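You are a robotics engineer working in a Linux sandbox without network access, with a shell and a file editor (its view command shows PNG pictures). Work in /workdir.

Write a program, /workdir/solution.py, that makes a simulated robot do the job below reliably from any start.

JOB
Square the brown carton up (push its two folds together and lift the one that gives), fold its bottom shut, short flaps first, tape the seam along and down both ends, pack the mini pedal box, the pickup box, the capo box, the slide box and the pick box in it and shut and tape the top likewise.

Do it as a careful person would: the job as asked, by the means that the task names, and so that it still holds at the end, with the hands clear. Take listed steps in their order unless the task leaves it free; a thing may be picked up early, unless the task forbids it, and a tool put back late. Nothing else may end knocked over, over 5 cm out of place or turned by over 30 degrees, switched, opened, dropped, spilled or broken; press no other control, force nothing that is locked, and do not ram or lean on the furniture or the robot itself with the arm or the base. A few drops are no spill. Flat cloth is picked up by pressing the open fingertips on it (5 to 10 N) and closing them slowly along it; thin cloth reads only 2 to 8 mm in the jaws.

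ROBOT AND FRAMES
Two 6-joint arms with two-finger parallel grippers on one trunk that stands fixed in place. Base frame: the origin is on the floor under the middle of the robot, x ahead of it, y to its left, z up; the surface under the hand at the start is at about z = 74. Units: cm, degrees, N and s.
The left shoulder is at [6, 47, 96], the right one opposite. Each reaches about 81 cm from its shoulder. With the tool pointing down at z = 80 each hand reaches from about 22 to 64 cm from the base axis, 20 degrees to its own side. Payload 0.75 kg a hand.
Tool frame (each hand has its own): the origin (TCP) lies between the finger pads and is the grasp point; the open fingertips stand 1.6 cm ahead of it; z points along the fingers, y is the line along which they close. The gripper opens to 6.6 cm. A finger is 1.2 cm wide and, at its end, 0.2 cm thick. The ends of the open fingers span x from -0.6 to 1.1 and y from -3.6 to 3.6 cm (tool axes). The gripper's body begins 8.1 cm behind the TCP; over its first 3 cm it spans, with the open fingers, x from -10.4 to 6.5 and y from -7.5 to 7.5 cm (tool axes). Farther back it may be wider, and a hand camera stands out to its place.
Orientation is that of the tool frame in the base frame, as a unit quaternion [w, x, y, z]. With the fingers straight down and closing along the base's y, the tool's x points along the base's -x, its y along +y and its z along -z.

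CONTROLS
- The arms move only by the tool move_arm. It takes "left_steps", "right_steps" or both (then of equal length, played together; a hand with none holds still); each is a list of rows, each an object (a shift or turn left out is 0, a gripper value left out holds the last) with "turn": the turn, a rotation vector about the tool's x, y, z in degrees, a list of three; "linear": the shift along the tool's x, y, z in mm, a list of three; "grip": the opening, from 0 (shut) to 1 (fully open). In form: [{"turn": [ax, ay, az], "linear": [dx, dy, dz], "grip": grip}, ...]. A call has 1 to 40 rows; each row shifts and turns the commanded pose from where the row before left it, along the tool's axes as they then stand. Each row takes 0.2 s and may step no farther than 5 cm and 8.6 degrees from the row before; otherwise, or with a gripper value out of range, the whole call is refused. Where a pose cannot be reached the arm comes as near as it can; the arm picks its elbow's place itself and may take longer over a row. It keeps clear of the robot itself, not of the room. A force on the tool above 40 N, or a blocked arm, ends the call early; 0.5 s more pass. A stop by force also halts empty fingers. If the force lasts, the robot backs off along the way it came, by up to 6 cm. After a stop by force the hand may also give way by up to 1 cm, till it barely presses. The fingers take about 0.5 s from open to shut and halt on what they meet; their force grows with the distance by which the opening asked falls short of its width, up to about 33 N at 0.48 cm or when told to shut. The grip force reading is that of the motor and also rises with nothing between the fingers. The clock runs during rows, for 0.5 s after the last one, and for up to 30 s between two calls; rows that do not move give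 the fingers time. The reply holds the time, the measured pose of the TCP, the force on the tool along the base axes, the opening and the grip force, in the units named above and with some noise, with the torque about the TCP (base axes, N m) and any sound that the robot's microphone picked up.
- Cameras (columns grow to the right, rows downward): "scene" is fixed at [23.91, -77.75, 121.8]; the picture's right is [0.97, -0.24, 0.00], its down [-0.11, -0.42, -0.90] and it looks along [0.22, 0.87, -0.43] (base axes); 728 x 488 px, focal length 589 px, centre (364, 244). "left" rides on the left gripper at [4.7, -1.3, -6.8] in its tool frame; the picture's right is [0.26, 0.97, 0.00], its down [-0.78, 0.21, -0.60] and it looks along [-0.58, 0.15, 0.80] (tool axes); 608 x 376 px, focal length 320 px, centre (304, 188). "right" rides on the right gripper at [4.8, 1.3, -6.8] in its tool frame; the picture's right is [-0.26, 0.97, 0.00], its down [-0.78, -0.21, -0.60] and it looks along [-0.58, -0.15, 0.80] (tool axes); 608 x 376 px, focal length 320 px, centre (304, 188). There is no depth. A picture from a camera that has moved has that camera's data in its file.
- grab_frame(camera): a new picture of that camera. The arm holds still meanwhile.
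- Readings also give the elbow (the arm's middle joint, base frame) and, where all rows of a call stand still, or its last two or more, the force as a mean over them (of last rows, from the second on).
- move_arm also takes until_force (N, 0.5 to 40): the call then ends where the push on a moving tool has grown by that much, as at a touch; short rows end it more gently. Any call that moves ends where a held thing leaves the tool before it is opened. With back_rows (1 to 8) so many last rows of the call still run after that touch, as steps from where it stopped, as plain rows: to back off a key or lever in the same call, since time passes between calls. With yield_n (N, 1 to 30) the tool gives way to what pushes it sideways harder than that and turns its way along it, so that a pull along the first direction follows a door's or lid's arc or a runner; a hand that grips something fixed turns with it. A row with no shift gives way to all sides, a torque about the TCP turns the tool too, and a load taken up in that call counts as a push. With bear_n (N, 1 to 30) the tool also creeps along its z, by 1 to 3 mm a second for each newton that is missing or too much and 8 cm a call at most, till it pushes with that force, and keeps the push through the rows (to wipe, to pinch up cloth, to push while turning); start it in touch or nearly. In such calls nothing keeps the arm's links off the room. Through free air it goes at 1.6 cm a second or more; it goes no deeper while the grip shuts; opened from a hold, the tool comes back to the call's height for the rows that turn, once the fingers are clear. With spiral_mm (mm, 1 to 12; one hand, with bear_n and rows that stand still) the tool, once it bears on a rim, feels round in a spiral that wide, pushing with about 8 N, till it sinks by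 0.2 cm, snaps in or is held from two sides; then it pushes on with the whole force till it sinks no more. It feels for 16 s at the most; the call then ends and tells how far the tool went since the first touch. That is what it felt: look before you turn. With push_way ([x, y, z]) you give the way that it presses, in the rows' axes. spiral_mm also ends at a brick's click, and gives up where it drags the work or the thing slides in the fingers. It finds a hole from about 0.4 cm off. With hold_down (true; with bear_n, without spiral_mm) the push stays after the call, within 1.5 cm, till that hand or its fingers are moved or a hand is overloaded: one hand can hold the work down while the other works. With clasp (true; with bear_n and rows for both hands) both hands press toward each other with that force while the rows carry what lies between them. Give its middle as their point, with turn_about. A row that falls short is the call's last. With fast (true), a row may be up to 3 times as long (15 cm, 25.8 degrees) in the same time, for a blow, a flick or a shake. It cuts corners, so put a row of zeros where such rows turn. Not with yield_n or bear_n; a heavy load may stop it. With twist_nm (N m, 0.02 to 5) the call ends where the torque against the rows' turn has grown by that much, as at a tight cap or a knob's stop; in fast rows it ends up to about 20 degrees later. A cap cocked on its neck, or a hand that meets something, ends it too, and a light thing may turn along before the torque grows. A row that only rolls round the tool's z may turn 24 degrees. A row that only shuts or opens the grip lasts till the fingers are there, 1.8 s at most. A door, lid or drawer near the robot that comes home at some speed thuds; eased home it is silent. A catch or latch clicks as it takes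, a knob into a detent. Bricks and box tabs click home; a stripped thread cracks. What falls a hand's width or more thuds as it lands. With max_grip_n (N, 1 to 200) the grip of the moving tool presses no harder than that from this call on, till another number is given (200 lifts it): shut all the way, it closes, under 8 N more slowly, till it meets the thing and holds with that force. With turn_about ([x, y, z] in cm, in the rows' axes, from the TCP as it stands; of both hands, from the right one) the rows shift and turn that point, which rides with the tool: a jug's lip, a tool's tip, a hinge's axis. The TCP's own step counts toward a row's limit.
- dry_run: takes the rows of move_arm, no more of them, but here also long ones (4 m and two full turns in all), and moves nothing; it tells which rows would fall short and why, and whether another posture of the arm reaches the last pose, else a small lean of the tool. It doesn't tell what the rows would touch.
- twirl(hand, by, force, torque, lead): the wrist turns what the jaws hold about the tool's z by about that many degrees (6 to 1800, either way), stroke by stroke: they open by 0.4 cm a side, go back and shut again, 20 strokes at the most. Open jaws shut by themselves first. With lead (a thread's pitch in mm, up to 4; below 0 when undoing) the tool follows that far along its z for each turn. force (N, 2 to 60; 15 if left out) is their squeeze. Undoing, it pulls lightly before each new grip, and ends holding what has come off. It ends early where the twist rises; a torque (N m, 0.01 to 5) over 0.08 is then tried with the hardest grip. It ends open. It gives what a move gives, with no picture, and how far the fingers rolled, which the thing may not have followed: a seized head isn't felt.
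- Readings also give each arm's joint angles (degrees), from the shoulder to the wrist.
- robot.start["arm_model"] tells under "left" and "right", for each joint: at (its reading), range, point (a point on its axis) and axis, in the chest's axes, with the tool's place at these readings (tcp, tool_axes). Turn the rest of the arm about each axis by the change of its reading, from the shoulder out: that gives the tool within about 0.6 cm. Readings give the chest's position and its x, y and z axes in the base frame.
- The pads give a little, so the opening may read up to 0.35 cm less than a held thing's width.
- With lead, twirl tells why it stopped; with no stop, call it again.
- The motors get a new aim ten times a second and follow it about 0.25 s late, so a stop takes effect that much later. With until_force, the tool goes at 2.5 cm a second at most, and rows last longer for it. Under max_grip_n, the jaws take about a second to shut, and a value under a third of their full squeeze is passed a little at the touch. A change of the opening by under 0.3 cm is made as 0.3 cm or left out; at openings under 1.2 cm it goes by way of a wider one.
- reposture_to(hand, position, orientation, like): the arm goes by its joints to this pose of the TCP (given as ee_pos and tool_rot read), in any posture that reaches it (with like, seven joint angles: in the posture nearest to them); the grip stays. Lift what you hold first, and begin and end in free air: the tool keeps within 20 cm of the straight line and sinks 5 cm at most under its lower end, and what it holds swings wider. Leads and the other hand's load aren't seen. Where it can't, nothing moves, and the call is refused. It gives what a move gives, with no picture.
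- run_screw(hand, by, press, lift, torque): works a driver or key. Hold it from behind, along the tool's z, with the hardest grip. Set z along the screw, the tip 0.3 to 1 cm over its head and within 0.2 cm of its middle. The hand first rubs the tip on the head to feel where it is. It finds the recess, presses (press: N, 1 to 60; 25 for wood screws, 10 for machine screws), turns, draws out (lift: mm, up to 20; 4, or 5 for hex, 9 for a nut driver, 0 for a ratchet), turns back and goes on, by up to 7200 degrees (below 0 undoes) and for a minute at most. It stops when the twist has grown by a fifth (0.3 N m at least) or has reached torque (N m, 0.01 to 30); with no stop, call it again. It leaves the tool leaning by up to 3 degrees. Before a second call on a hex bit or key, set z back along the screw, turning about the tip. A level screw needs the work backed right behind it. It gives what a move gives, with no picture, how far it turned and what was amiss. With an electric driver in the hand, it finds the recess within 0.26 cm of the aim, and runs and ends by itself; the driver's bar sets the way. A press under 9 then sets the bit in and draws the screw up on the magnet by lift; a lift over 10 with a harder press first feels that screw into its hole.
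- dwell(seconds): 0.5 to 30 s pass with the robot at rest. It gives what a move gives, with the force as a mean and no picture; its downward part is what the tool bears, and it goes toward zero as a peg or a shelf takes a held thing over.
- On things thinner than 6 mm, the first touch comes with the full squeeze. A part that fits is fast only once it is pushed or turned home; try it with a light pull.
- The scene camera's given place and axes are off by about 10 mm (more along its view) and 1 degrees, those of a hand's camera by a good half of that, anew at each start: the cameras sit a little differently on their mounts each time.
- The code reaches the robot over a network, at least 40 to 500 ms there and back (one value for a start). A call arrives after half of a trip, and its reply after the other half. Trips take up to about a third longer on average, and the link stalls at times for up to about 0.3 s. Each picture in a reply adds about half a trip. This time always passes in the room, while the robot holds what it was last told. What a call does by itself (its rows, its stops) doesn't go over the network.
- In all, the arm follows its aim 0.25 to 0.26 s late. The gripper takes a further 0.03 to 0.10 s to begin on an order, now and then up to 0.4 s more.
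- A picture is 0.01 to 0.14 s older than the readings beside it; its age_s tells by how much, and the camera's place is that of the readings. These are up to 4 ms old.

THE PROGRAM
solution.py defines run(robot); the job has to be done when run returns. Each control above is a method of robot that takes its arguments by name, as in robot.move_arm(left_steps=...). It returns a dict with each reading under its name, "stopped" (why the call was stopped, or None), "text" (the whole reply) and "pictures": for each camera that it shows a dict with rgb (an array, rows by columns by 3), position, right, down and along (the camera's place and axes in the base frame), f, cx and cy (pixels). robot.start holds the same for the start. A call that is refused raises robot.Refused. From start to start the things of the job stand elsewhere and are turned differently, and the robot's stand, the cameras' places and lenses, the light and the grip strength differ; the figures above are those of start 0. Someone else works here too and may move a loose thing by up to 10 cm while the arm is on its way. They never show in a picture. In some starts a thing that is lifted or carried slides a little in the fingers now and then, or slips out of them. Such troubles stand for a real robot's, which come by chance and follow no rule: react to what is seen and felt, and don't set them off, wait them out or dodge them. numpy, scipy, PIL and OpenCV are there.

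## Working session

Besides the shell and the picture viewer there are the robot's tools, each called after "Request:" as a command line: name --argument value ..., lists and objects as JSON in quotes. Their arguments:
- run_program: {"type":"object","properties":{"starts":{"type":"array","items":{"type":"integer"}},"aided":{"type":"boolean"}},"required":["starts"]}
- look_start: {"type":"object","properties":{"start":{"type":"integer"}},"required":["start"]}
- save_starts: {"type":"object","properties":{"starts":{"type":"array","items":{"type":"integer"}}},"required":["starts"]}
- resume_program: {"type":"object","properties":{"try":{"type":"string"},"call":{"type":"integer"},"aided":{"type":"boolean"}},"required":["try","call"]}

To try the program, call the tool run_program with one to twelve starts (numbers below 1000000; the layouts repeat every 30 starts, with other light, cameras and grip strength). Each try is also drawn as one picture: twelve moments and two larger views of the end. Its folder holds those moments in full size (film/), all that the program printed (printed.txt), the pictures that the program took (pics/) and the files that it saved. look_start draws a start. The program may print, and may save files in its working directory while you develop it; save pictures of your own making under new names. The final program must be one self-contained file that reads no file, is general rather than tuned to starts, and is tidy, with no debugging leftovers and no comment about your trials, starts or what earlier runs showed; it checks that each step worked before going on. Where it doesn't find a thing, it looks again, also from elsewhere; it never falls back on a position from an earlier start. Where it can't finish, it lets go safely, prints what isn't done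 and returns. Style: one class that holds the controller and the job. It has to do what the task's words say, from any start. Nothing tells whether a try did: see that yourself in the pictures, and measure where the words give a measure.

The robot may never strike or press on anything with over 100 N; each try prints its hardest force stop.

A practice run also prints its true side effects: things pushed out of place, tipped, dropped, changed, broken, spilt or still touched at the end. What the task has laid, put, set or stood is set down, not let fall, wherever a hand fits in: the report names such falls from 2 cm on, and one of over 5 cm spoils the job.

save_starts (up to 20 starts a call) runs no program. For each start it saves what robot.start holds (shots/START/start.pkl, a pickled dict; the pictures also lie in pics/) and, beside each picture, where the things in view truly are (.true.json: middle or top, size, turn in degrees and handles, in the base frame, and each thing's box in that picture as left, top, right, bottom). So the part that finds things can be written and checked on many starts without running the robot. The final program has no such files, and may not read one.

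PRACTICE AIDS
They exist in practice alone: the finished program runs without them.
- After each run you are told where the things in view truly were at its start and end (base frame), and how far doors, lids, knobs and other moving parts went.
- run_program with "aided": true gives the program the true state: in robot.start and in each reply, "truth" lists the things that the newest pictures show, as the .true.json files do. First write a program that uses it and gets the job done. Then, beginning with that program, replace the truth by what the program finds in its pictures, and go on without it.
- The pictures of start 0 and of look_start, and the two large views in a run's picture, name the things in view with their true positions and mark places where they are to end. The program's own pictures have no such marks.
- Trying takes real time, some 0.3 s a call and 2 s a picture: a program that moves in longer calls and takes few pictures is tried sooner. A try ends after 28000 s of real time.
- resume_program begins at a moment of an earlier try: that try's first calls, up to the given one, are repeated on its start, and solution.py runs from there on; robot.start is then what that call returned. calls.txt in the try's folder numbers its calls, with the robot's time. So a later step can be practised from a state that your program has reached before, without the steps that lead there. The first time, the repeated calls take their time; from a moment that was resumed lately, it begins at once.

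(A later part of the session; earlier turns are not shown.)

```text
truly, at the start (base frame, cm): brown carton middle [41.8, -1.7, 74.2], turned -94.0 degrees; mini pedal box middle [35.1, 27.7, 76.6], turned 12.0 degrees; brown carton inside top [37.3, -1.4, 82.3], turned -94.0 degrees; pickup box middle [48.8, 30.5, 76.0], turned 12.0 degrees; capo box middle [34.0, 18.0, 75.6], turned 10.0 degrees; slide box middle [44.6, 20.3, 76.0], turned 10.0 degrees; pick box middle [54.2, 22.3, 75.4], turned 13.0 degrees; brown carton back bottom flap middle [31.6, -17.0, 75.1], turned to 0.0 degrees (shut 90.0, open 0.0); brown carton front bottom flap middle [32.7, -1.1, 74.2], turned to 0.0 degrees (shut 90.0, open 0.0); brown carton back wall middle [40.7, -17.6, 75.1], turned to 178.0 degrees (shut 90.0, open 0.0); brown carton left bottom flap middle [33.2, 1.9, 74.8], turned to 0.0 degrees (shut 90.0, open 0.0); brown carton left wall middle [42.0, 1.3, 74.8], turned to 2.0 degrees (shut 90.0, open 0.0); brown carton back top flap middle [49.8, -18.2, 75.1], turned to 0.0 degrees (shut 90.0, open 0.0); brown carton front top flap middle [50.9, -2.3, 74.2], turned to 0.0 degrees (shut 90.0, open 0.0); brown carton left top flap middle [50.7, 0.7, 74.8], turned to 0.0 degrees (shut 90.0, open 0.0); blue order tray middle [43.0, 24.6, 74.6], turned -78.0 degrees
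truly, at the end (base frame, cm): brown carton middle [33.3, -18.9, 79.2], turned 135.0 degrees; brown carton front top flap middle [36.1, -16.0, 84.3], turned to 90.3 degrees (shut 90.0, open 0.0); brown carton left top flap middle [44.0, -18.2, 83.9], turned to 90.0 degrees (shut 90.0, open 0.0); red tape gun middle [41.1, -46.1, 76.9], turned 12.0 degrees; brown carton left wall middle [46.9, -21.1, 79.2], turned to 89.7 degrees (shut 90.0, open 0.0); brown carton back top flap middle [42.0, -10.2, 84.3], turned to 90.3 degrees (shut 90.0, open 0.0); blue order tray middle [43.1, 24.6, 74.6], turned -78.0 degrees; brown carton right top flap middle [34.1, -8.1, 83.9], turned to 90.0 degrees (shut 90.0, open 0.0); brown carton back wall middle [44.9, -7.4, 79.2], turned to 90.3 degrees (shut 90.0, open 0.0); brown carton right wall middle [31.2, -5.2, 79.2], turned to 89.7 degrees (shut 90.0, open 0.0)
truly, parts that move: brown carton back bottom flap turns from 90 (shut) to 0 (open) degrees: 0 at the start, -5.3 to 91.1 on the way, 90 at the end; brown carton front bottom flap turns from 90 (shut) to 0 (open) degrees: 0 at the start, 0 to 91.2 on the way, 90 at the end; brown carton back wall turns from 90 (shut) to 0 (open) degrees: 178 at the start, 45 to 178 on the way, 90.3 at the end; brown carton left bottom flap turns from 90 (shut) to 0 (open) degrees: 0 at the start, 0 to 150.4 on the way, 89.7 at the end; brown carton left wall turns from 90 (shut) to 0 (open) degrees: 2 at the start, 2 to 135 on the way, 89.7 at the end; brown carton back top flap turns from 90 (shut) to 0 (open) degrees: 0 at the start, -7.5 to 90.9 on the way, 90.3 at the end; brown carton front top flap turns from 90 (shut) to 0 (open) degrees: 0 at the start, -83.8 to 90.9 on the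 way, 90.3 at the end; brown carton left top flap turns from 90 (shut) to 0 (open) degrees: 0 at the start, 0 to 136.8 on the way, 90 at the end
While trying to turn the carton over: the carton seems to have moved.
While trying to pack the pickup box: the pickup box is not between the fingers.
While trying to pack the slide box: the slide box seems to have moved.
While trying to pack the capo box: the capo box seems to have moved.
While trying to pack the capo box: the capo box is not to be found.
While trying to pack the capo box: the capo box is not to be found.
While trying to pack the pick box: the pick box seems to have moved.
While trying to pack the pick box: the pick box is not to be found.
While trying to pack the pick box: the pick box is not to be found.
The carton is packed and taped shut.

start 187: the program ran to its end; ended at 1275 s after 466 calls; force stops 0; side effects: none; picture: runs/077_start187/film.png
truly, at the start (base frame, cm): brown carton middle [42.1, -12.0, 74.2], turned -101.0 degrees; mini pedal box middle [40.3, 27.0, 76.6], turned -11.0 degrees; brown carton inside top [37.7, -11.1, 82.3], turned -101.0 degrees; pickup box middle [54.0, 24.3, 76.0], turned -11.0 degrees; capo box middle [35.6, 18.5, 75.6], turned -13.0 degrees; slide box middle [46.2, 16.5, 76.0], turned -13.0 degrees; pick box middle [55.9, 14.6, 75.4], turned -10.0 degrees; brown carton left bottom flap middle [34.1, -7.3, 74.8], turned to 0.0 degrees (shut 90.0, open 0.0); brown carton front bottom flap middle [33.2, -10.2, 74.2], turned to 0.0 degrees (shut 90.0, open 0.0); brown carton left wall middle [42.7, -9.0, 74.8], turned to 2.0 degrees (shut 90.0, open 0.0); brown carton back bottom flap middle [30.1, -25.9, 75.1], turned to 0.0 degrees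 (shut 90.0, open 0.0); brown carton back wall middle [39.1, -27.7, 75.1], turned to 178.0 degrees (shut 90.0, open 0.0); brown carton left top flap middle [51.3, -10.7, 74.8], turned to 0.0 degrees (shut 90.0, open 0.0); brown carton front top flap middle [51.1, -13.7, 74.2], turned to 0.0 degrees (shut 90.0, open 0.0); blue order tray middle [46.5, 21.1, 74.6], turned -101.0 degrees; brown carton back top flap middle [48.0, -29.4, 75.1], turned to 0.0 degrees (shut 90.0, open 0.0)
truly, at the end (base frame, cm): brown carton middle [33.5, -20.3, 79.2], turned 135.0 degrees; brown carton front top flap middle [36.3, -17.4, 84.3], turned to 90.3 degrees (shut 90.0, open 0.0); brown carton left top flap middle [44.2, -19.4, 83.9], turned to 90.0 degrees (shut 90.0, open 0.0); brown carton left wall middle [47.1, -22.3, 79.2], turned to 89.5 degrees (shut 90.0, open 0.0); red tape gun middle [42.8, -52.6, 76.9], turned 3.0 degrees; brown carton back top flap middle [42.0, -11.5, 84.3], turned to 90.3 degrees (shut 90.0, open 0.0); brown carton right top flap middle [34.1, -9.4, 83.9], turned to 90.0 degrees (shut 90.0, open 0.0); blue order tray middle [46.5, 21.1, 74.6], turned -101.0 degrees; brown carton back wall middle [44.9, -8.6, 79.2], turned to 90.5 degrees (shut 90.0, open 0.0); brown carton right wall middle [31.2, -6.5, 79.2], turned to 89.5 degrees (shut 90.0, open 0.0); brown carton back bottom flap middle [42.0, -11.5, 74.2], turned to 90.0 degrees (shut 90.0, open 0.0)
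truly, parts that move: brown carton left bottom flap turns from 90 (shut) to 0 (open) degrees: 0 at the start, 0 to 148.9 on the way, 89.7 at the end; brown carton front bottom flap turns from 90 (shut) to 0 (open) degrees: 0 at the start, 0 to 92.2 on the way, 90 at the end; brown carton left wall turns from 90 (shut) to 0 (open) degrees: 2 at the start, 2 to 135 on the way, 89.5 at the end; brown carton back bottom flap turns from 90 (shut) to 0 (open) degrees: 0 at the start, -6.1 to 92.2 on the way, 90 at the end; brown carton back wall turns from 90 (shut) to 0 (open) degrees: 178 at the start, 45 to 178 on the way, 90.5 at the end; brown carton left top flap turns from 90 (shut) to 0 (open) degrees: 0 at the start, 0 to 136.9 on the way, 90 at the end; brown carton front top flap turns from 90 (shut) to 0 (open) degrees: 0 at the start, -79.4 to 90.9 on the way, 90.3 at the end; brown carton back top flap turns from 90 (shut) to 0 (open) degrees: 0 at the start, -5.7 to 90.8 on the way, 90.3 at the end
The carton is packed and taped shut.

start 188: the program ran to its end; ended at 1448 s after 562 calls; force stops 0; side effects: none; picture: runs/077_start188/film.png
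truly, at the start (base frame, cm): brown carton middle [35.0, -4.0, 74.2], turned -90.0 degrees; mini pedal box middle [32.4, 26.2, 76.6], turned 76.0 degrees; brown carton inside top [30.5, -4.0, 82.3], turned -90.0 degrees; pickup box middle [35.8, 39.8, 76.0], turned 76.0 degrees; capo box middle [40.6, 21.1, 75.6], turned 74.0 degrees; slide box middle [43.2, 31.6, 76.0], turned 74.0 degrees; pick box middle [45.6, 41.1, 75.4], turned 77.0 degrees; blue order tray middle [38.6, 32.1, 74.6], turned -14.0 degrees; brown carton left bottom flap middle [26.3, -1.0, 74.8], turned to 0.0 degrees (shut 90.0, open 0.0); brown carton left wall middle [35.0, -1.0, 74.8], turned to 2.0 degrees (shut 90.0, open 0.0); brown carton front bottom flap middle [25.9, -4.0, 74.2], turned to 0.0 degrees (shut 90.0, open 0.0); brown carton left top flap middle [43.7, -1.0, 74.8], turned to 0.0 degrees (shut 90.0, open 0.0); brown carton back bottom flap middle [25.9, -20.0, 75.1], turned to 0.0 degrees (shut 90.0, open 0.0); brown carton front top flap middle [44.1, -4.0, 74.2], turned to 0.0 degrees (shut 90.0, open 0.0); brown carton back wall middle [35.0, -20.0, 75.1], turned to 178.0 degrees (shut 90.0, open 0.0); brown carton right bottom flap middle [26.3, -23.0, 74.5], turned to -0.0 degrees (shut 90.0, open 0.0)
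truly, at the end (base frame, cm): brown carton middle [31.9, -20.9, 79.2], turned 139.0 degrees; brown carton front top flap middle [34.6, -17.9, 84.3], turned to 90.2 degrees (shut 90.0, open 0.0); brown carton left top flap middle [42.6, -19.5, 83.9], turned to 90.0 degrees (shut 90.0, open 0.0); red tape gun middle [38.1, -39.6, 76.9], turned -3.0 degrees; blue order tray middle [38.6, 32.1, 74.6], turned -14.0 degrees; brown carton left wall middle [45.7, -22.2, 79.2], turned to 89.9 degrees (shut 90.0, open 0.0); brown carton back top flap middle [40.0, -11.7, 84.3], turned to 90.3 degrees (shut 90.0, open 0.0); brown carton right top flap middle [31.9, -10.1, 83.9], turned to 90.0 degrees (shut 90.0, open 0.0); brown carton back wall middle [42.7, -8.6, 79.2], turned to 90.1 degrees (shut 90.0, open 0.0); brown carton right wall middle [28.9, -7.4, 79.2], turned to 89.9 degrees (shut 90.0, open 0.0)
truly, parts that move: brown carton left bottom flap turns from 90 (shut) to 0 (open) degrees: 0 at the start, 0 to 153 on the way, 89.7 at the end; brown carton left wall turns from 90 (shut) to 0 (open) degrees: 2 at the start, 2 to 135 on the way, 89.9 at the end; brown carton front bottom flap turns from 90 (shut) to 0 (open) degrees: 0 at the start, 0 to 91 on the way, 90 at the end; brown carton left top flap turns from 90 (shut) to 0 (open) degrees: 0 at the start, 0 to 136.8 on the way, 90 at the end; brown carton back bottom flap turns from 90 (shut) to 0 (open) degrees: 0 at the start, -6 to 91.2 on the way, 90 at the end; brown carton front top flap turns from 90 (shut) to 0 (open) degrees: 0 at the start, -86.2 to 90.7 on the way, 90.2 at the end; brown carton back wall turns from 90 (shut) to 0 (open) degrees: 178 at the start, 45 to 178 on the way, 90.1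 at the end; brown carton right bottom flap turns from 90 (shut) to 0 (open) degrees: -0 at the start, -0 to 141.5 on the way, 89.7 at the end
While trying to tape the bottom: what the right hand held has slipped out.
While trying to pack the pickup box: a finger has run into the pickup box.
Moving the carton, as there is no room to hold the carton for taping.
The carton is packed and taped shut.

start 190: the program ran to its end; ended at 1143 s after 461 calls; force stops 0; side effects: none; picture: runs/077_start190/film.png
truly, at the start (base frame, cm): brown carton middle [38.6, -4.2, 74.2], turned -89.0 degrees; mini pedal box middle [42.4, 32.3, 76.6], turned -95.0 degrees; brown carton inside top [34.2, -4.3, 82.3], turned -89.0 degrees; pickup box middle [41.2, 18.3, 76.0], turned -95.0 degrees; capo box middle [33.5, 36.0, 75.6], turned -97.0 degrees; slide box middle [32.6, 25.3, 76.0], turned -97.0 degrees; pick box middle [31.8, 15.5, 75.4], turned -94.0 degrees; brown carton left wall middle [38.6, -1.2, 74.8], turned to 2.0 degrees (shut 90.0, open 0.0); brown carton left bottom flap middle [29.8, -1.4, 74.8], turned to 0.0 degrees (shut 90.0, open 0.0); brown carton front bottom flap middle [29.5, -4.4, 74.2], turned to 0.0 degrees (shut 90.0, open 0.0); brown carton left top flap middle [47.3, -1.0, 74.8], turned to 0.0 degrees (shut 90.0, open 0.0); blue order tray middle [37.2, 25.5, 74.6], turned 175.0 degrees; brown carton front top flap middle [47.8, -4.0, 74.2], turned to 0.0 degrees (shut 90.0, open 0.0); brown carton back wall middle [39.0, -20.2, 75.1], turned to 178.0 degrees (shut 90.0, open 0.0); brown carton back bottom flap middle [29.8, -20.4, 75.1], turned to 0.0 degrees (shut 90.0, open 0.0); brown carton right wall middle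 [39.0, -23.2, 74.5], turned to 2.0 degrees (shut 90.0, open 0.0)
truly, at the end (base frame, cm): brown carton middle [32.7, -19.3, 79.2], turned 131.0 degrees; brown carton front top flap middle [35.8, -16.6, 84.3], turned to 90.3 degrees (shut 90.0, open 0.0); brown carton left top flap middle [43.6, -19.2, 83.9], turned to 90.0 degrees (shut 90.0, open 0.0); red tape gun middle [44.8, -38.9, 76.9], turned -7.0 degrees; brown carton left wall middle [46.3, -22.2, 79.2], turned to 89.9 degrees (shut 90.0, open 0.0); blue order tray middle [37.2, 25.5, 74.6], turned 175.0 degrees; brown carton back top flap middle [41.9, -11.1, 84.3], turned to 90.3 degrees (shut 90.0, open 0.0); brown carton right top flap middle [34.1, -8.5, 83.9], turned to 90.0 degrees (shut 90.0, open 0.0); brown carton back wall middle [45.0, -8.4, 79.2], turned to 90.1 degrees (shut 90.0, open 0.0); brown carton right wall middle [31.4, -5.5, 79.2], turned to 89.9 degrees (shut 90.0, open 0.0)
truly, parts that move: brown carton left wall turns from 90 (shut) to 0 (open) degrees: 2 at the start, 2 to 135 on the way, 89.9 at the end; brown carton left bottom flap turns from 90 (shut) to 0 (open) degrees: 0 at the start, 0 to 148.4 on the way, 89.7 at the end; brown carton front bottom flap turns from 90 (shut) to 0 (open) degrees: 0 at the start, 0 to 91.5 on the way, 90 at the end; brown carton left top flap turns from 90 (shut) to 0 (open) degrees: 0 at the start, 0 to 136.9 on the way, 90 at the end; brown carton front top flap turns from 90 (shut) to 0 (open) degrees: 0 at the start, -85.2 to 90.9 on the way, 90.3 at the end; brown carton back wall turns from 90 (shut) to 0 (open) degrees: 178 at the start, 45 to 178 on the way, 90.1 at the end; brown carton back bottom flap turns from 90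 (shut) to 0 (open) degrees: 0 at the start, -7.2 to 91.5 on the way, 90 at the end; brown carton right wall turns from 90 (shut) to 0 (open) degrees: 2 at the start, 2 to 135 on the way, 89.9 at the end
The carton is packed and taped shut.

start 191: the program ran to its end; ended at 1382 s after 531 calls; force stops 0; side effects: none; picture: runs/077_start191/film.png
truly, at the start (base frame, cm): mini pedal box middle [55.7, 23.6, 76.6], turned 168.0 degrees; brown carton inside top [35.5, -9.0, 82.3], turned -90.0 degrees; pickup box middle [42.1, 26.6, 76.0], turned 168.0 degrees; capo box middle [60.6, 31.9, 75.6], turned 166.0 degrees; slide box middle [50.1, 34.2, 76.0], turned 166.0 degrees; pick box middle [40.5, 36.4, 75.4], turned 169.0 degrees; brown carton left bottom flap middle [31.3, -6.0, 74.8], turned to 0.0 degrees (shut 90.0, open 0.0); brown carton left wall middle [40.0, -6.0, 74.8], turned to 2.0 degrees (shut 90.0, open 0.0); brown carton front bottom flap middle [30.9, -9.0, 74.2], turned to 0.0 degrees (shut 90.0, open 0.0); brown carton left top flap middle [48.7, -6.0, 74.8], turned to 0.0 degrees (shut 90.0, open 0.0); brown carton back bottom flap middle [30.9, -25.0, 75.1], turned to 0.0 degrees (shut 90.0, open 0.0); brown carton front top flap middle [49.1, -9.0, 74.2], turned to 0.0 degrees (shut 90.0, open 0.0); brown carton back wall middle [40.0, -25.0, 75.1], turned to 178.0 degrees (shut 90.0, open 0.0); brown carton back top flap middle [49.1, -25.0, 75.1], turned to 0.0 degrees (shut 90.0, open 0.0); carton leaflet middle [68.0, -11.0, 87.3], turned -90.0 degrees; red tape gun middle [41.5, -43.0, 76.9], turned 0.0 degrees
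truly, at the end (base frame, cm): brown carton middle [33.7, -19.8, 79.2], turned 134.0 degrees; brown carton front top flap middle [36.6, -17.0, 84.3], turned to 90.2 degrees (shut 90.0, open 0.0); brown carton left top flap middle [44.5, -19.2, 83.9], turned to 90.0 degrees (shut 90.0, open 0.0); red tape gun middle [42.4, -45.0, 76.9], turned -10.0 degrees; brown carton left wall middle [47.3, -22.2, 79.2], turned to 89.7 degrees (shut 90.0, open 0.0); brown carton back top flap middle [42.5, -11.2, 84.3], turned to 90.3 degrees (shut 90.0, open 0.0); blue order tray middle [49.7, 29.6, 74.6], turned 78.0 degrees; brown carton right top flap middle [34.7, -8.9, 83.9], turned to 90.0 degrees (shut 90.0, open 0.0); brown carton back wall middle [45.5, -8.4, 79.2], turned to 90.3 degrees (shut 90.0, open 0.0); brown carton right wall middle [31.9, -6.0, 79.2], turned to 89.7 degrees (shut 90.0, open 0.0)
truly, parts that move: brown carton left bottom flap turns from 90 (shut) to 0 (open) degrees: 0 at the start, 0 to 152.9 on the way, 89.7 at the end; brown carton left wall turns from 90 (shut) to 0 (open) degrees: 2 at the start, 2 to 135 on the way, 89.7 at the end; brown carton front bottom flap turns from 90 (shut) to 0 (open) degrees: 0 at the start, 0 to 91.5 on the way, 90 at the end; brown carton left top flap turns from 90 (shut) to 0 (open) degrees: 0 at the start, 0 to 136.8 on the way, 90 at the end; brown carton back bottom flap turns from 90 (shut) to 0 (open) degrees: 0 at the start, -7 to 91.5 on the way, 90 at the end; brown carton front top flap turns from 90 (shut) to 0 (open) degrees: 0 at the start, -83.8 to 90.9 on the way, 90.2 at the end; brown carton back wall turns from 90 (shut) to 0 (open) degrees: 178 at the start, 45 to 178 on the way, 90.3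 at the end; brown carton back top flap turns from 90 (shut) to 0 (open) degrees: 0 at the start, -5.3 to 90.9 on the way, 90.3 at the end
While trying to pack the mini pedal box: what the left hand held has slipped out.
While trying to pack the capo box: a finger has run into the capo box.
While trying to tape the top: what the right hand held has slipped out.
The carton is packed and taped shut.

start 193: the program ran to its end; ended at 1180 s after 476 calls; force stops 0; side effects: none; picture: runs/077_start193/film.png
truly, at the start (base frame, cm): brown carton middle [35.0, -14.0, 74.2], turned -90.0 degrees; mini pedal box middle [41.5, 22.2, 76.6], turned 72.0 degrees; brown carton inside top [30.5, -14.0, 82.3], turned -90.0 degrees; pickup box middle [45.8, 35.5, 76.0], turned 72.0 degrees; capo box middle [49.4, 16.5, 75.6], turned 70.0 degrees; slide box middle [52.7, 26.8, 76.0], turned 70.0 degrees; pick box middle [55.7, 36.1, 75.4], turned 73.0 degrees; brown carton left bottom flap middle [26.3, -11.0, 74.8], turned to 0.0 degrees (shut 90.0, open 0.0); brown carton left wall middle [35.0, -11.0, 74.8], turned to 2.0 degrees (shut 90.0, open 0.0); brown carton front bottom flap middle [25.9, -14.0, 74.2], turned to 0.0 degrees (shut 90.0, open 0.0); brown carton left top flap middle [43.7, -11.0, 74.8], turned to 0.0 degrees (shut 90.0, open 0.0); brown carton front top flap middle [44.1, -14.0, 74.2], turned to 0.0 degrees (shut 90.0, open 0.0); blue order tray middle [48.1, 27.6, 74.6], turned -18.0 degrees; brown carton back bottom flap middle [25.9, -30.0, 75.1], turned to 0.0 degrees (shut 90.0, open 0.0); brown carton back wall middle [35.0, -30.0, 75.1], turned to 178.0 degrees (shut 90.0, open 0.0); brown carton right bottom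 flap middle [26.3, -33.0, 74.5], turned to -0.0 degrees (shut 90.0, open 0.0)
truly, at the end (base frame, cm): brown carton middle [31.2, -19.5, 79.2], turned 129.0 degrees; brown carton left top flap middle [42.0, -19.9, 83.9], turned to 90.0 degrees (shut 90.0, open 0.0); brown carton front top flap middle [34.3, -17.0, 84.3], turned to 90.3 degrees (shut 90.0, open 0.0); red tape gun middle [38.0, -46.8, 76.9], turned 8.0 degrees; brown carton left wall middle [44.6, -23.1, 79.2], turned to 90.0 degrees (shut 90.0, open 0.0); brown carton back top flap middle [40.7, -11.8, 84.3], turned to 90.3 degrees (shut 90.0, open 0.0); brown carton right top flap middle [33.0, -8.9, 83.9], turned to 90.0 degrees (shut 90.0, open 0.0); blue order tray middle [48.1, 27.6, 74.6], turned -18.0 degrees; brown carton front bottom flap middle [34.3, -17.0, 74.2], turned to 90.0 degrees (shut 90.0, open 0.0); brown carton back wall middle [43.9, -9.2, 79.2], turned to 90.0 degrees (shut 90.0, open 0.0); brown carton right wall middle [30.5, -5.7, 79.2], turned to 90.0 degrees (shut 90.0, open 0.0); carton leaflet middle [63.0, -16.0, 87.3], turned -90.0 degrees
truly, parts that move: brown carton left bottom flap turns from 90 (shut) to 0 (open) degrees: 0 at the start, 0 to 153 on the way, 89.7 at the end; brown carton left wall turns from 90 (shut) to 0 (open) degrees: 2 at the start, 2 to 135 on the way, 90 at the end; brown carton front bottom flap turns from 90 (shut) to 0 (open) degrees: 0 at the start, 0 to 91 on the way, 90 at the end; brown carton left top flap turns from 90 (shut) to 0 (open) degrees: 0 at the start, 0 to 136.9 on the way, 90 at the end; brown carton front top flap turns from 90 (shut) to 0 (open) degrees: 0 at the start, -82.1 to 91.1 on the way, 90.3 at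 the end; brown carton back bottom flap turns from 90 (shut) to 0 (open) degrees: 0 at the start, -6 to 91.2 on the way, 90 at the end; brown carton back wall turns from 90 (shut) to 0 (open) degrees: 178 at the start, 45 to 178 on the way, 90 at the end; brown carton right bottom flap turns from 90 (shut) to 0 (open) degrees: -0 at the start, -0 to 133.3 on the way, 89.7 at the end
While trying to pack the capo box: what the left hand held has slipped out.
The carton is packed and taped shut.

start 194: the program ran to its end; ended at 1138 s after 469 calls; force stops 0; side effects: none; picture: runs/077_start194/film.png
truly, at the start (base frame, cm): brown carton middle [45.0, -19.0, 74.2], turned -90.0 degrees; mini pedal box middle [64.8, 24.6, 76.6], turned -134.0 degrees; brown carton inside top [40.5, -19.0, 82.3], turned -90.0 degrees; pickup box middle [55.1, 14.5, 76.0], turned -134.0 degrees; capo box middle [60.3, 33.1, 75.6], turned -136.0 degrees; slide box middle [52.8, 25.4, 76.0], turned -136.0 degrees; pick box middle [46.0, 18.4, 75.4], turned -133.0 degrees; brown carton left bottom flap middle [36.3, -16.0, 74.8], turned to 0.0 degrees (shut 90.0, open 0.0); brown carton front bottom flap middle [35.9, -19.0, 74.2], turned to 0.0 degrees (shut 90.0, open 0.0); brown carton left wall middle [45.0, -16.0, 74.8], turned to 2.0 degrees (shut 90.0, open 0.0); blue order tray middle [56.5, 22.6, 74.6], turned 136.0 degrees; brown carton left top flap middle [53.7, -16.0, 74.8], turned to 0.0 degrees (shut 90.0, open 0.0); brown carton front top flap middle [54.1, -19.0, 74.2], turned to 0.0 degrees (shut 90.0, open 0.0); brown carton back bottom flap middle [35.9, -35.0, 75.1], turned to 0.0 degrees (shut 90.0, open 0.0); brown carton back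 wall middle [45.0, -35.0, 75.1], turned to 178.0 degrees (shut 90.0, open 0.0); brown carton right bottom flap middle [36.3, -38.0, 74.5], turned to -0.0 degrees (shut 90.0, open 0.0)
truly, at the end (base frame, cm): brown carton middle [33.9, -19.4, 79.2], turned 134.0 degrees; brown carton front top flap middle [36.9, -16.6, 84.3], turned to 90.3 degrees (shut 90.0, open 0.0); brown carton left top flap middle [44.7, -18.8, 83.9], turned to 90.0 degrees (shut 90.0, open 0.0); brown carton left wall middle [47.5, -21.7, 79.2], turned to 89.4 degrees (shut 90.0, open 0.0); brown carton back top flap middle [42.7, -10.8, 84.3], turned to 90.3 degrees (shut 90.0, open 0.0); red tape gun middle [47.7, -53.1, 76.9], turned 4.0 degrees; brown carton right top flap middle [34.9, -8.5, 83.9], turned to 90.0 degrees (shut 90.0, open 0.0); blue order tray middle [56.5, 22.6, 74.6], turned 136.0 degrees; brown carton back wall middle [45.7, -8.0, 79.2], turned to 90.6 degrees (shut 90.0, open 0.0); brown carton right wall middle [32.1, -5.6, 79.2], turned to 89.4 degrees (shut 90.0, open 0.0)
truly, parts that move: brown carton left bottom flap turns from 90 (shut) to 0 (open) degrees: 0 at the start, 0 to 153.2 on the way, 89.7 at the end; brown carton front bottom flap turns from 90 (shut) to 0 (open) degrees: 0 at the start, 0 to 91.7 on the way, 90 at the end; brown carton left wall turns from 90 (shut) to 0 (open) degrees: 2 at the start, 2 to 135 on the way, 89.4 at the end; brown carton left top flap turns from 90 (shut) to 0 (open) degrees: 0 at the start, 0 to 136.8 on the way, 90 at the end; brown carton front top flap turns from 90 (shut) to 0 (open) degrees: 0 at the start, -83.6 to 90.6 on the way, 90.3 at the end; brown carton back bottom flap turns from 90 (shut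) to 0 (open) degrees: 0 at the start, -5.8 to 91.7 on the way, 90 at the end; brown carton back wall turns from 90 (shut) to 0 (open) degrees: 178 at the start, 45 to 178 on the way, 90.6 at the end; brown carton right bottom flap turns from 90 (shut) to 0 (open) degrees: -0 at the start, -0 to 142.2 on the way, 89.7 at the end
The carton is packed and taped shut.

start 198: the program ran to its end; ended at 1333 s after 481 calls; force stops 0; side effects: none; picture: runs/077_start198/film.png
truly, at the start (base frame, cm): brown carton middle [31.7, -30.6, 74.2], turned -107.0 degrees; mini pedal box middle [41.1, -1.5, 76.6], turned 124.0 degrees; brown carton inside top [27.5, -29.3, 82.3], turned -107.0 degrees; pickup box middle [33.3, 10.1, 76.0], turned 124.0 degrees; capo box middle [50.4, 1.1, 75.6], turned 122.0 degrees; slide box middle [44.4, 10.1, 76.0], turned 122.0 degrees; pick box middle [38.9, 18.3, 75.4], turned 125.0 degrees; brown carton back top flap middle [35.8, -48.5, 75.1], turned to 0.0 degrees (shut 90.0, open 0.0); brown carton front top flap middle [40.5, -33.2, 74.2], turned to 0.0 degrees (shut 90.0, open 0.0); brown carton right top flap middle [34.6, -51.3, 74.5], turned to -0.0 degrees (shut 90.0, open 0.0); brown carton left top flap middle [41.0, -30.2, 74.8], turned to 0.0 degrees (shut 90.0, open 0.0); brown carton back wall middle [27.1, -45.9, 75.1], turned to 178.0 degrees (shut 90.0, open 0.0); carton leaflet middle [63.6, -35.1, 87.3], turned -92.0 degrees; brown carton right wall middle [26.2, -48.8, 74.5], turned to 2.0 degrees (shut 90.0, open 0.0); brown carton left wall middle [32.6, -27.7, 74.8], turned to 2.0 degrees (shut 90.0, open 0.0); red tape gun middle [37.5, -67.2, 76.9], turned 0.0 degrees
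truly, at the end (base frame, cm): brown carton middle [41.3, -12.8, 79.2], turned -45.0 degrees; brown carton back top flap middle [32.7, -21.6, 84.3], turned to 90.1 degrees (shut 90.0, open 0.0); brown carton right top flap middle [40.6, -23.7, 83.9], turned to 90.0 degrees (shut 90.0, open 0.0); brown carton back wall middle [29.9, -24.5, 79.2], turned to 90.9 degrees (shut 90.0, open 0.0); brown carton right wall middle [43.5, -26.6, 79.2], turned to 89.1 degrees (shut 90.0, open 0.0); brown carton front top flap middle [38.4, -15.7, 84.3], turned to 90.3 degrees (shut 90.0, open 0.0); brown carton left top flap middle [30.6, -13.6, 83.9], turned to 90.0 degrees (shut 90.0, open 0.0); brown carton back bottom flap middle [32.7, -21.6, 74.2], turned to 90.0 degrees (shut 90.0, open 0.0); carton leaflet middle [63.6, -35.1, 87.3], turned -92.0 degrees; brown carton left wall middle [27.7, -10.7, 79.2], turned to 89.1 degrees (shut 90.0, open 0.0); red tape gun middle [38.8, -67.9, 76.9], turned -2.0 degrees
truly, parts that move: brown carton back top flap turns from 90 (shut) to 0 (open) degrees: 0 at the start, -83.1 to 90.6 on the way, 90.1 at the end; brown carton front top flap turns from 90 (shut) to 0 (open) degrees: 0 at the start, -5.5 to 90.5 on the way, 90.3 at the end; brown carton right top flap turns from 90 (shut) to 0 (open) degrees: -0 at the start, -0 to 136.9 on the way, 90 at the end; brown carton left top flap turns from 90 (shut) to 0 (open) degrees: 0 at the start, 0 to 127.7 on the way, 90 at the end; brown carton back wall turns from 90 (shut) to 0 (open) degrees: 178 at the start, 45 to 178 on the way, 90.9 at the end; brown carton right wall turns from 90 (shut) to 0 (open) degrees: 2 at the start, 2 to 135.1 on the way, 89.1 at the end; brown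 carton left wall turns from 90 (shut) to 0 (open) degrees: 2 at the start, 2 to 135.1 on the way, 89.1 at the end; brown carton left bottom flap turns from 90 (shut) to 0 (open) degrees: 0 at the start, 0 to 141.5 on the way, 89.7 at the end
While trying to pack the capo box: the capo box is not to be found.
The carton is packed and taped shut.

start 204: the program ran to its end; ended at 1238 s after 471 calls; force stops 0; side effects: none; picture: runs/077_start204/film.png
truly, at the start (base frame, cm): brown carton middle [35.8, -1.5, 74.2], turned -91.0 degrees; mini pedal box middle [40.1, 35.3, 76.6], turned -91.0 degrees; brown carton inside top [31.3, -1.4, 82.3], turned -91.0 degrees; pickup box middle [40.0, 21.3, 76.0], turned -91.0 degrees; capo box middle [31.0, 38.4, 75.6], turned -93.0 degrees; slide box middle [30.8, 27.6, 76.0], turned -93.0 degrees; pick box middle [30.7, 17.8, 75.4], turned -90.0 degrees; brown carton left bottom flap middle [27.1, 1.7, 74.8], turned to 0.0 degrees (shut 90.0, open 0.0); brown carton front bottom flap middle [26.7, -1.3, 74.2], turned to 0.0 degrees (shut 90.0, open 0.0); brown carton left wall middle [35.9, 1.6, 74.8], turned to 2.0 degrees (shut 90.0, open 0.0); brown carton left top flap middle [44.6, 1.4, 74.8], turned to 0.0 degrees (shut 90.0, open 0.0); brown carton front top flap middle [44.9, -1.6, 74.2], turned to 0.0 degrees (shut 90.0, open 0.0); brown carton back bottom flap middle [26.3, -17.3, 75.1], turned to 0.0 degrees (shut 90.0, open 0.0); brown carton back wall middle [35.5, -17.4, 75.1], turned to 178.0 degrees (shut 90.0, open 0.0); brown carton back top flap middle [44.6, -17.6, 75.1], turned to 0.0 degrees (shut 90.0, open 0.0); blue order tray middle [35.4, 28.2, 74.6], turned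 179.0 degrees
truly, at the end (base frame, cm): brown carton middle [33.7, -18.8, 79.2], turned 133.0 degrees; brown carton front top flap middle [36.7, -16.1, 84.3], turned to 90.3 degrees (shut 90.0, open 0.0); brown carton left top flap middle [44.5, -18.4, 83.9], turned to 90.0 degrees (shut 90.0, open 0.0); red tape gun middle [41.8, -39.2, 76.9], turned -5.0 degrees; blue order tray middle [35.5, 28.2, 74.6], turned 179.0 degrees; brown carton left wall middle [47.3, -21.4, 79.2], turned to 89.5 degrees (shut 90.0, open 0.0); brown carton back top flap middle [42.6, -10.4, 84.3], turned to 90.3 degrees (shut 90.0, open 0.0); brown carton right top flap middle [34.8, -8.0, 83.9], turned to 90.0 degrees (shut 90.0, open 0.0); brown carton back wall middle [45.6, -7.6, 79.2], turned to 90.5 degrees (shut 90.0, open 0.0); brown carton right wall middle [32.0, -5.0, 79.2], turned to 89.5 degrees (shut 90.0, open 0.0); brown carton back bottom flap middle [42.6, -10.4, 74.2], turned to 90.0 degrees (shut 90.0, open 0.0)
truly, parts that move: brown carton left bottom flap turns from 90 (shut) to 0 (open) degrees: 0 at the start, 0 to 153.6 on the way, 89.7 at the end; brown carton front bottom flap turns from 90 (shut) to 0 (open) degrees: 0 at the start, 0 to 91.1 on the way, 90 at the end; brown carton left wall turns from 90 (shut) to 0 (open) degrees: 2 at the start, 2 to 135 on the way, 89.5 at the end; brown carton left top flap turns from 90 (shut) to 0 (open) degrees: 0 at the start, 0 to 136.9 on the way, 90 at the end; brown carton front top flap turns from 90 (shut) to 0 (open) degrees: 0 at the start, -82.7 to 90.9 on the way, 90.3 at the end; brown carton back bottom flap turns from 90 (shut) to 0 (open) degrees: 0 at the start, -6.7 to 90.8 on the way,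 90 at the end; brown carton back wall turns from 90 (shut) to 0 (open) degrees: 178 at the start, 45 to 178 on the way, 90.5 at the end; brown carton back top flap turns from 90 (shut) to 0 (open) degrees: 0 at the start, -6.2 to 90.9 on the way, 90.3 at the end
While trying to pack the pickup box: a finger has run into the pickup box.
The carton is packed and taped shut.
```

```bash
cd /workdir && cmp solution.py tmp/sol_077.py && echo same && cat tmp/ends.py && cat tmp/tapes.py && ls
```

```text
same
import sys,glob,cv2,numpy as np
run=sys.argv[1]
ds=sorted(glob.glob(f'runs/{run}_start*'),key=lambda d:int(d.split('start')[1]))
ims=[]
for d in ds:
    f=sorted(glob.glob(d+'/film/*.png'))[-1]
    im=cv2.imread(f)
    h,w=im.shape[:2]
    im=im[int(h*.3):,int(w*.15):int(w*.95)]
    im=cv2.resize(im,(480,int(480*im.shape[0]/im.shape[1])))
    cv2.putText(im,d.split('start')[1],(5,20),0,.7,(0,255,255),2)
    ims.append(im)
H=max(i.shape[0] for i in ims)
ims=[cv2.copyMakeBorder(i,0,H-i.shape[0],0,0,0) for i in ims]
while len(ims)%3: ims.append(np.zeros_like(ims[0]))
cv2.imwrite('tmp/s.png',np.vstack([np.hstack(ims[i:i+3]) for i in range(0,len(ims),3)]))
import sys,glob,os,cv2,numpy as np
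run=sys.argv[1]; only=sys.argv[2:]
ds=sorted(glob.glob(f'runs/{run}_start*'),key=lambda d:int(d.split('start')[1]))
rows=[]
for d in ds:
    if only and d.split('start')[1] not in only: continue
    fs=sorted([f for f in glob.glob(d+'/pics/*.png') if 'scene' not in f],key=lambda f:int(os.path.basename(f).split('_')[0]))
    n=[int(os.path.basename(f).split('_')[0]) for f in fs]; h=[os.path.basename(f).split('_')[1][0] for f in fs]
    P=[i for i in range(1,len(fs)-2) if n[i]-n[i-1]>=27 and h[i-1]=='l' and h[i]=='r' and h[i+1]=='l' and h[i+2]=='r']
    P=sorted(P+[i+2 for i in range(1,len(fs)-4) if n[i]-n[i-1]>=36 and ''.join(h[i-1:i+5])=='llrrlr'])
    first=[i for i in P if n[i]<n[P[0]]+170 and i!=P[-1]]
    print(d,[n[i] for i in P])
    ims=[]
    for i,t in ((first[-1],'bottom'),(P[-1],'top')):
        for f in fs[i+1:i+3]:
            im=cv2.resize(cv2.imread(f)[20:330,90:520],None,fx=.8,fy=.8,interpolation=cv2.INTER_AREA)
            cv2.putText(im,d.split('start')[1]+' '+t,(4,18),0,.6,(0,255,255),2); ims.append(im)
    rows.append(np.hstack(ims))
k=(len(rows)+1)//2
cv2.imwrite('tmp/s.png',np.vstack(rows[:k]))
if rows[k:]: cv2.imwrite('tmp/s2.png',np.vstack(rows[k:]))
__pycache__
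dev
dv.sh
fin.sh
last.sh
lg.sh
mk.sh
pics
runs
shots
solution.py
src
start0
tl.sh
tmp
```

```bash
cd /workdir && python3 tmp/ends.py 077 && ls -la tmp/s.png
```

```text
-rw-r--r-- 1 agent agent 1767054 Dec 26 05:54 tmp/s.png
```

View /workdir/tmp/s.png

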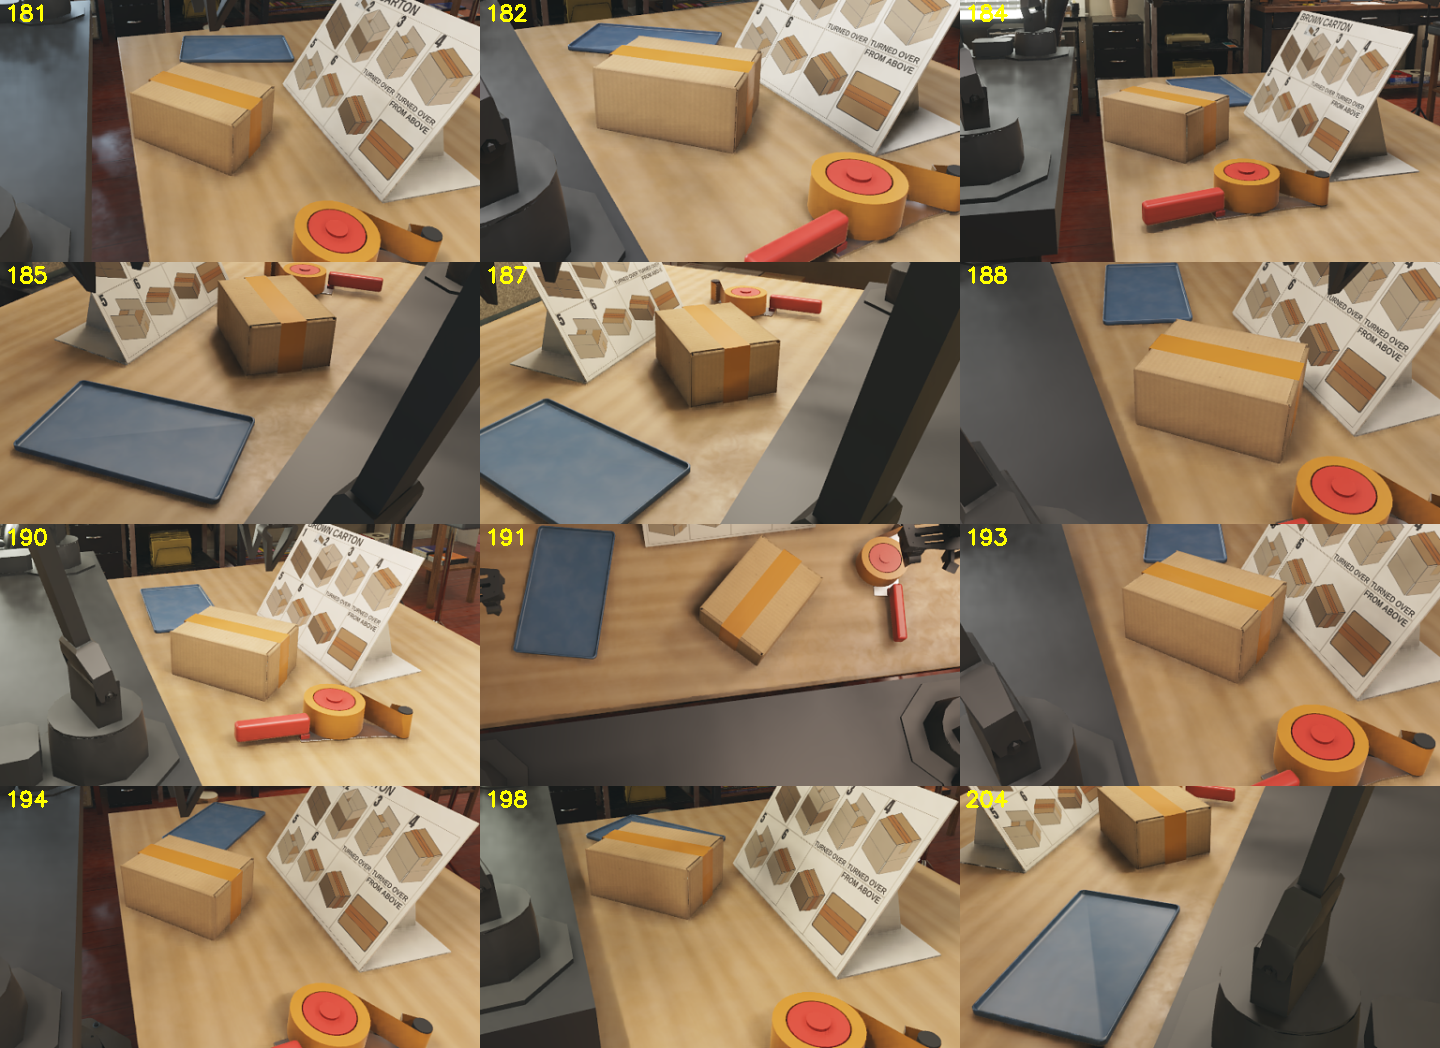

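```bash
cd /workdir && python3 tmp/tapes.py 077; ls runs/077_start181; cat runs/077_start181/printed.txt; for s in 182 184 185 187 188 190 191 193 194 198 204; do echo == $s; cat runs/077_start$s/printed.txt; done
```

```text
runs/077_start181 [215, 543]
runs/077_start182 [188, 581]
runs/077_start184 [190, 579]
runs/077_start185 [214, 695]
runs/077_start187 [178, 511]
runs/077_start188 [218, 611]
runs/077_start190 [188, 505]
runs/077_start191 [190, 579]
runs/077_start193 [185, 521]
runs/077_start194 [180, 512]
runs/077_start198 [180, 528]
runs/077_start204 [191, 517]
calls.txt
film
film.png
pics
printed.txt
solution.py
While trying to tape the bottom: what the right hand held has slipped out.
The carton is packed and taped shut.
== 182
While trying to pack the slide box: the slide box is not between the fingers.
While trying to pack the slide box: the slide box is not to be found.
While trying to pack the slide box: the slide box is not to be found.
The carton is packed and taped shut.
== 184
While trying to pack the slide box: the slide box is not between the fingers.
While trying to pack the slide box: the slide box is not to be found.
While trying to pack the slide box: the slide box is not to be found.
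The carton is packed and taped shut.
== 185
While trying to turn the carton over: the carton seems to have moved.
While trying to pack the pickup box: the pickup box is not between the fingers.
While trying to pack the slide box: the slide box seems to have moved.
While trying to pack the capo box: the capo box seems to have moved.
While trying to pack the capo box: the capo box is not to be found.
While trying to pack the capo box: the capo box is not to be found.
While trying to pack the pick box: the pick box seems to have moved.
While trying to pack the pick box: the pick box is not to be found.
While trying to pack the pick box: the pick box is not to be found.
The carton is packed and taped shut.
== 187
The carton is packed and taped shut.
== 188
While trying to tape the bottom: what the right hand held has slipped out.
While trying to pack the pickup box: a finger has run into the pickup box.
Moving the carton, as there is no room to hold the carton for taping.
The carton is packed and taped shut.
== 190
The carton is packed and taped shut.
== 191
While trying to pack the mini pedal box: what the left hand held has slipped out.
While trying to pack the capo box: a finger has run into the capo box.
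While trying to tape the top: what the right hand held has slipped out.
The carton is packed and taped shut.
== 193
While trying to pack the capo box: what the left hand held has slipped out.
The carton is packed and taped shut.
== 194
The carton is packed and taped shut.
== 198
While trying to pack the capo box: the capo box is not to be found.
The carton is packed and taped shut.
== 204
While trying to pack the pickup box: a finger has run into the pickup box.
The carton is packed and taped shut.
```

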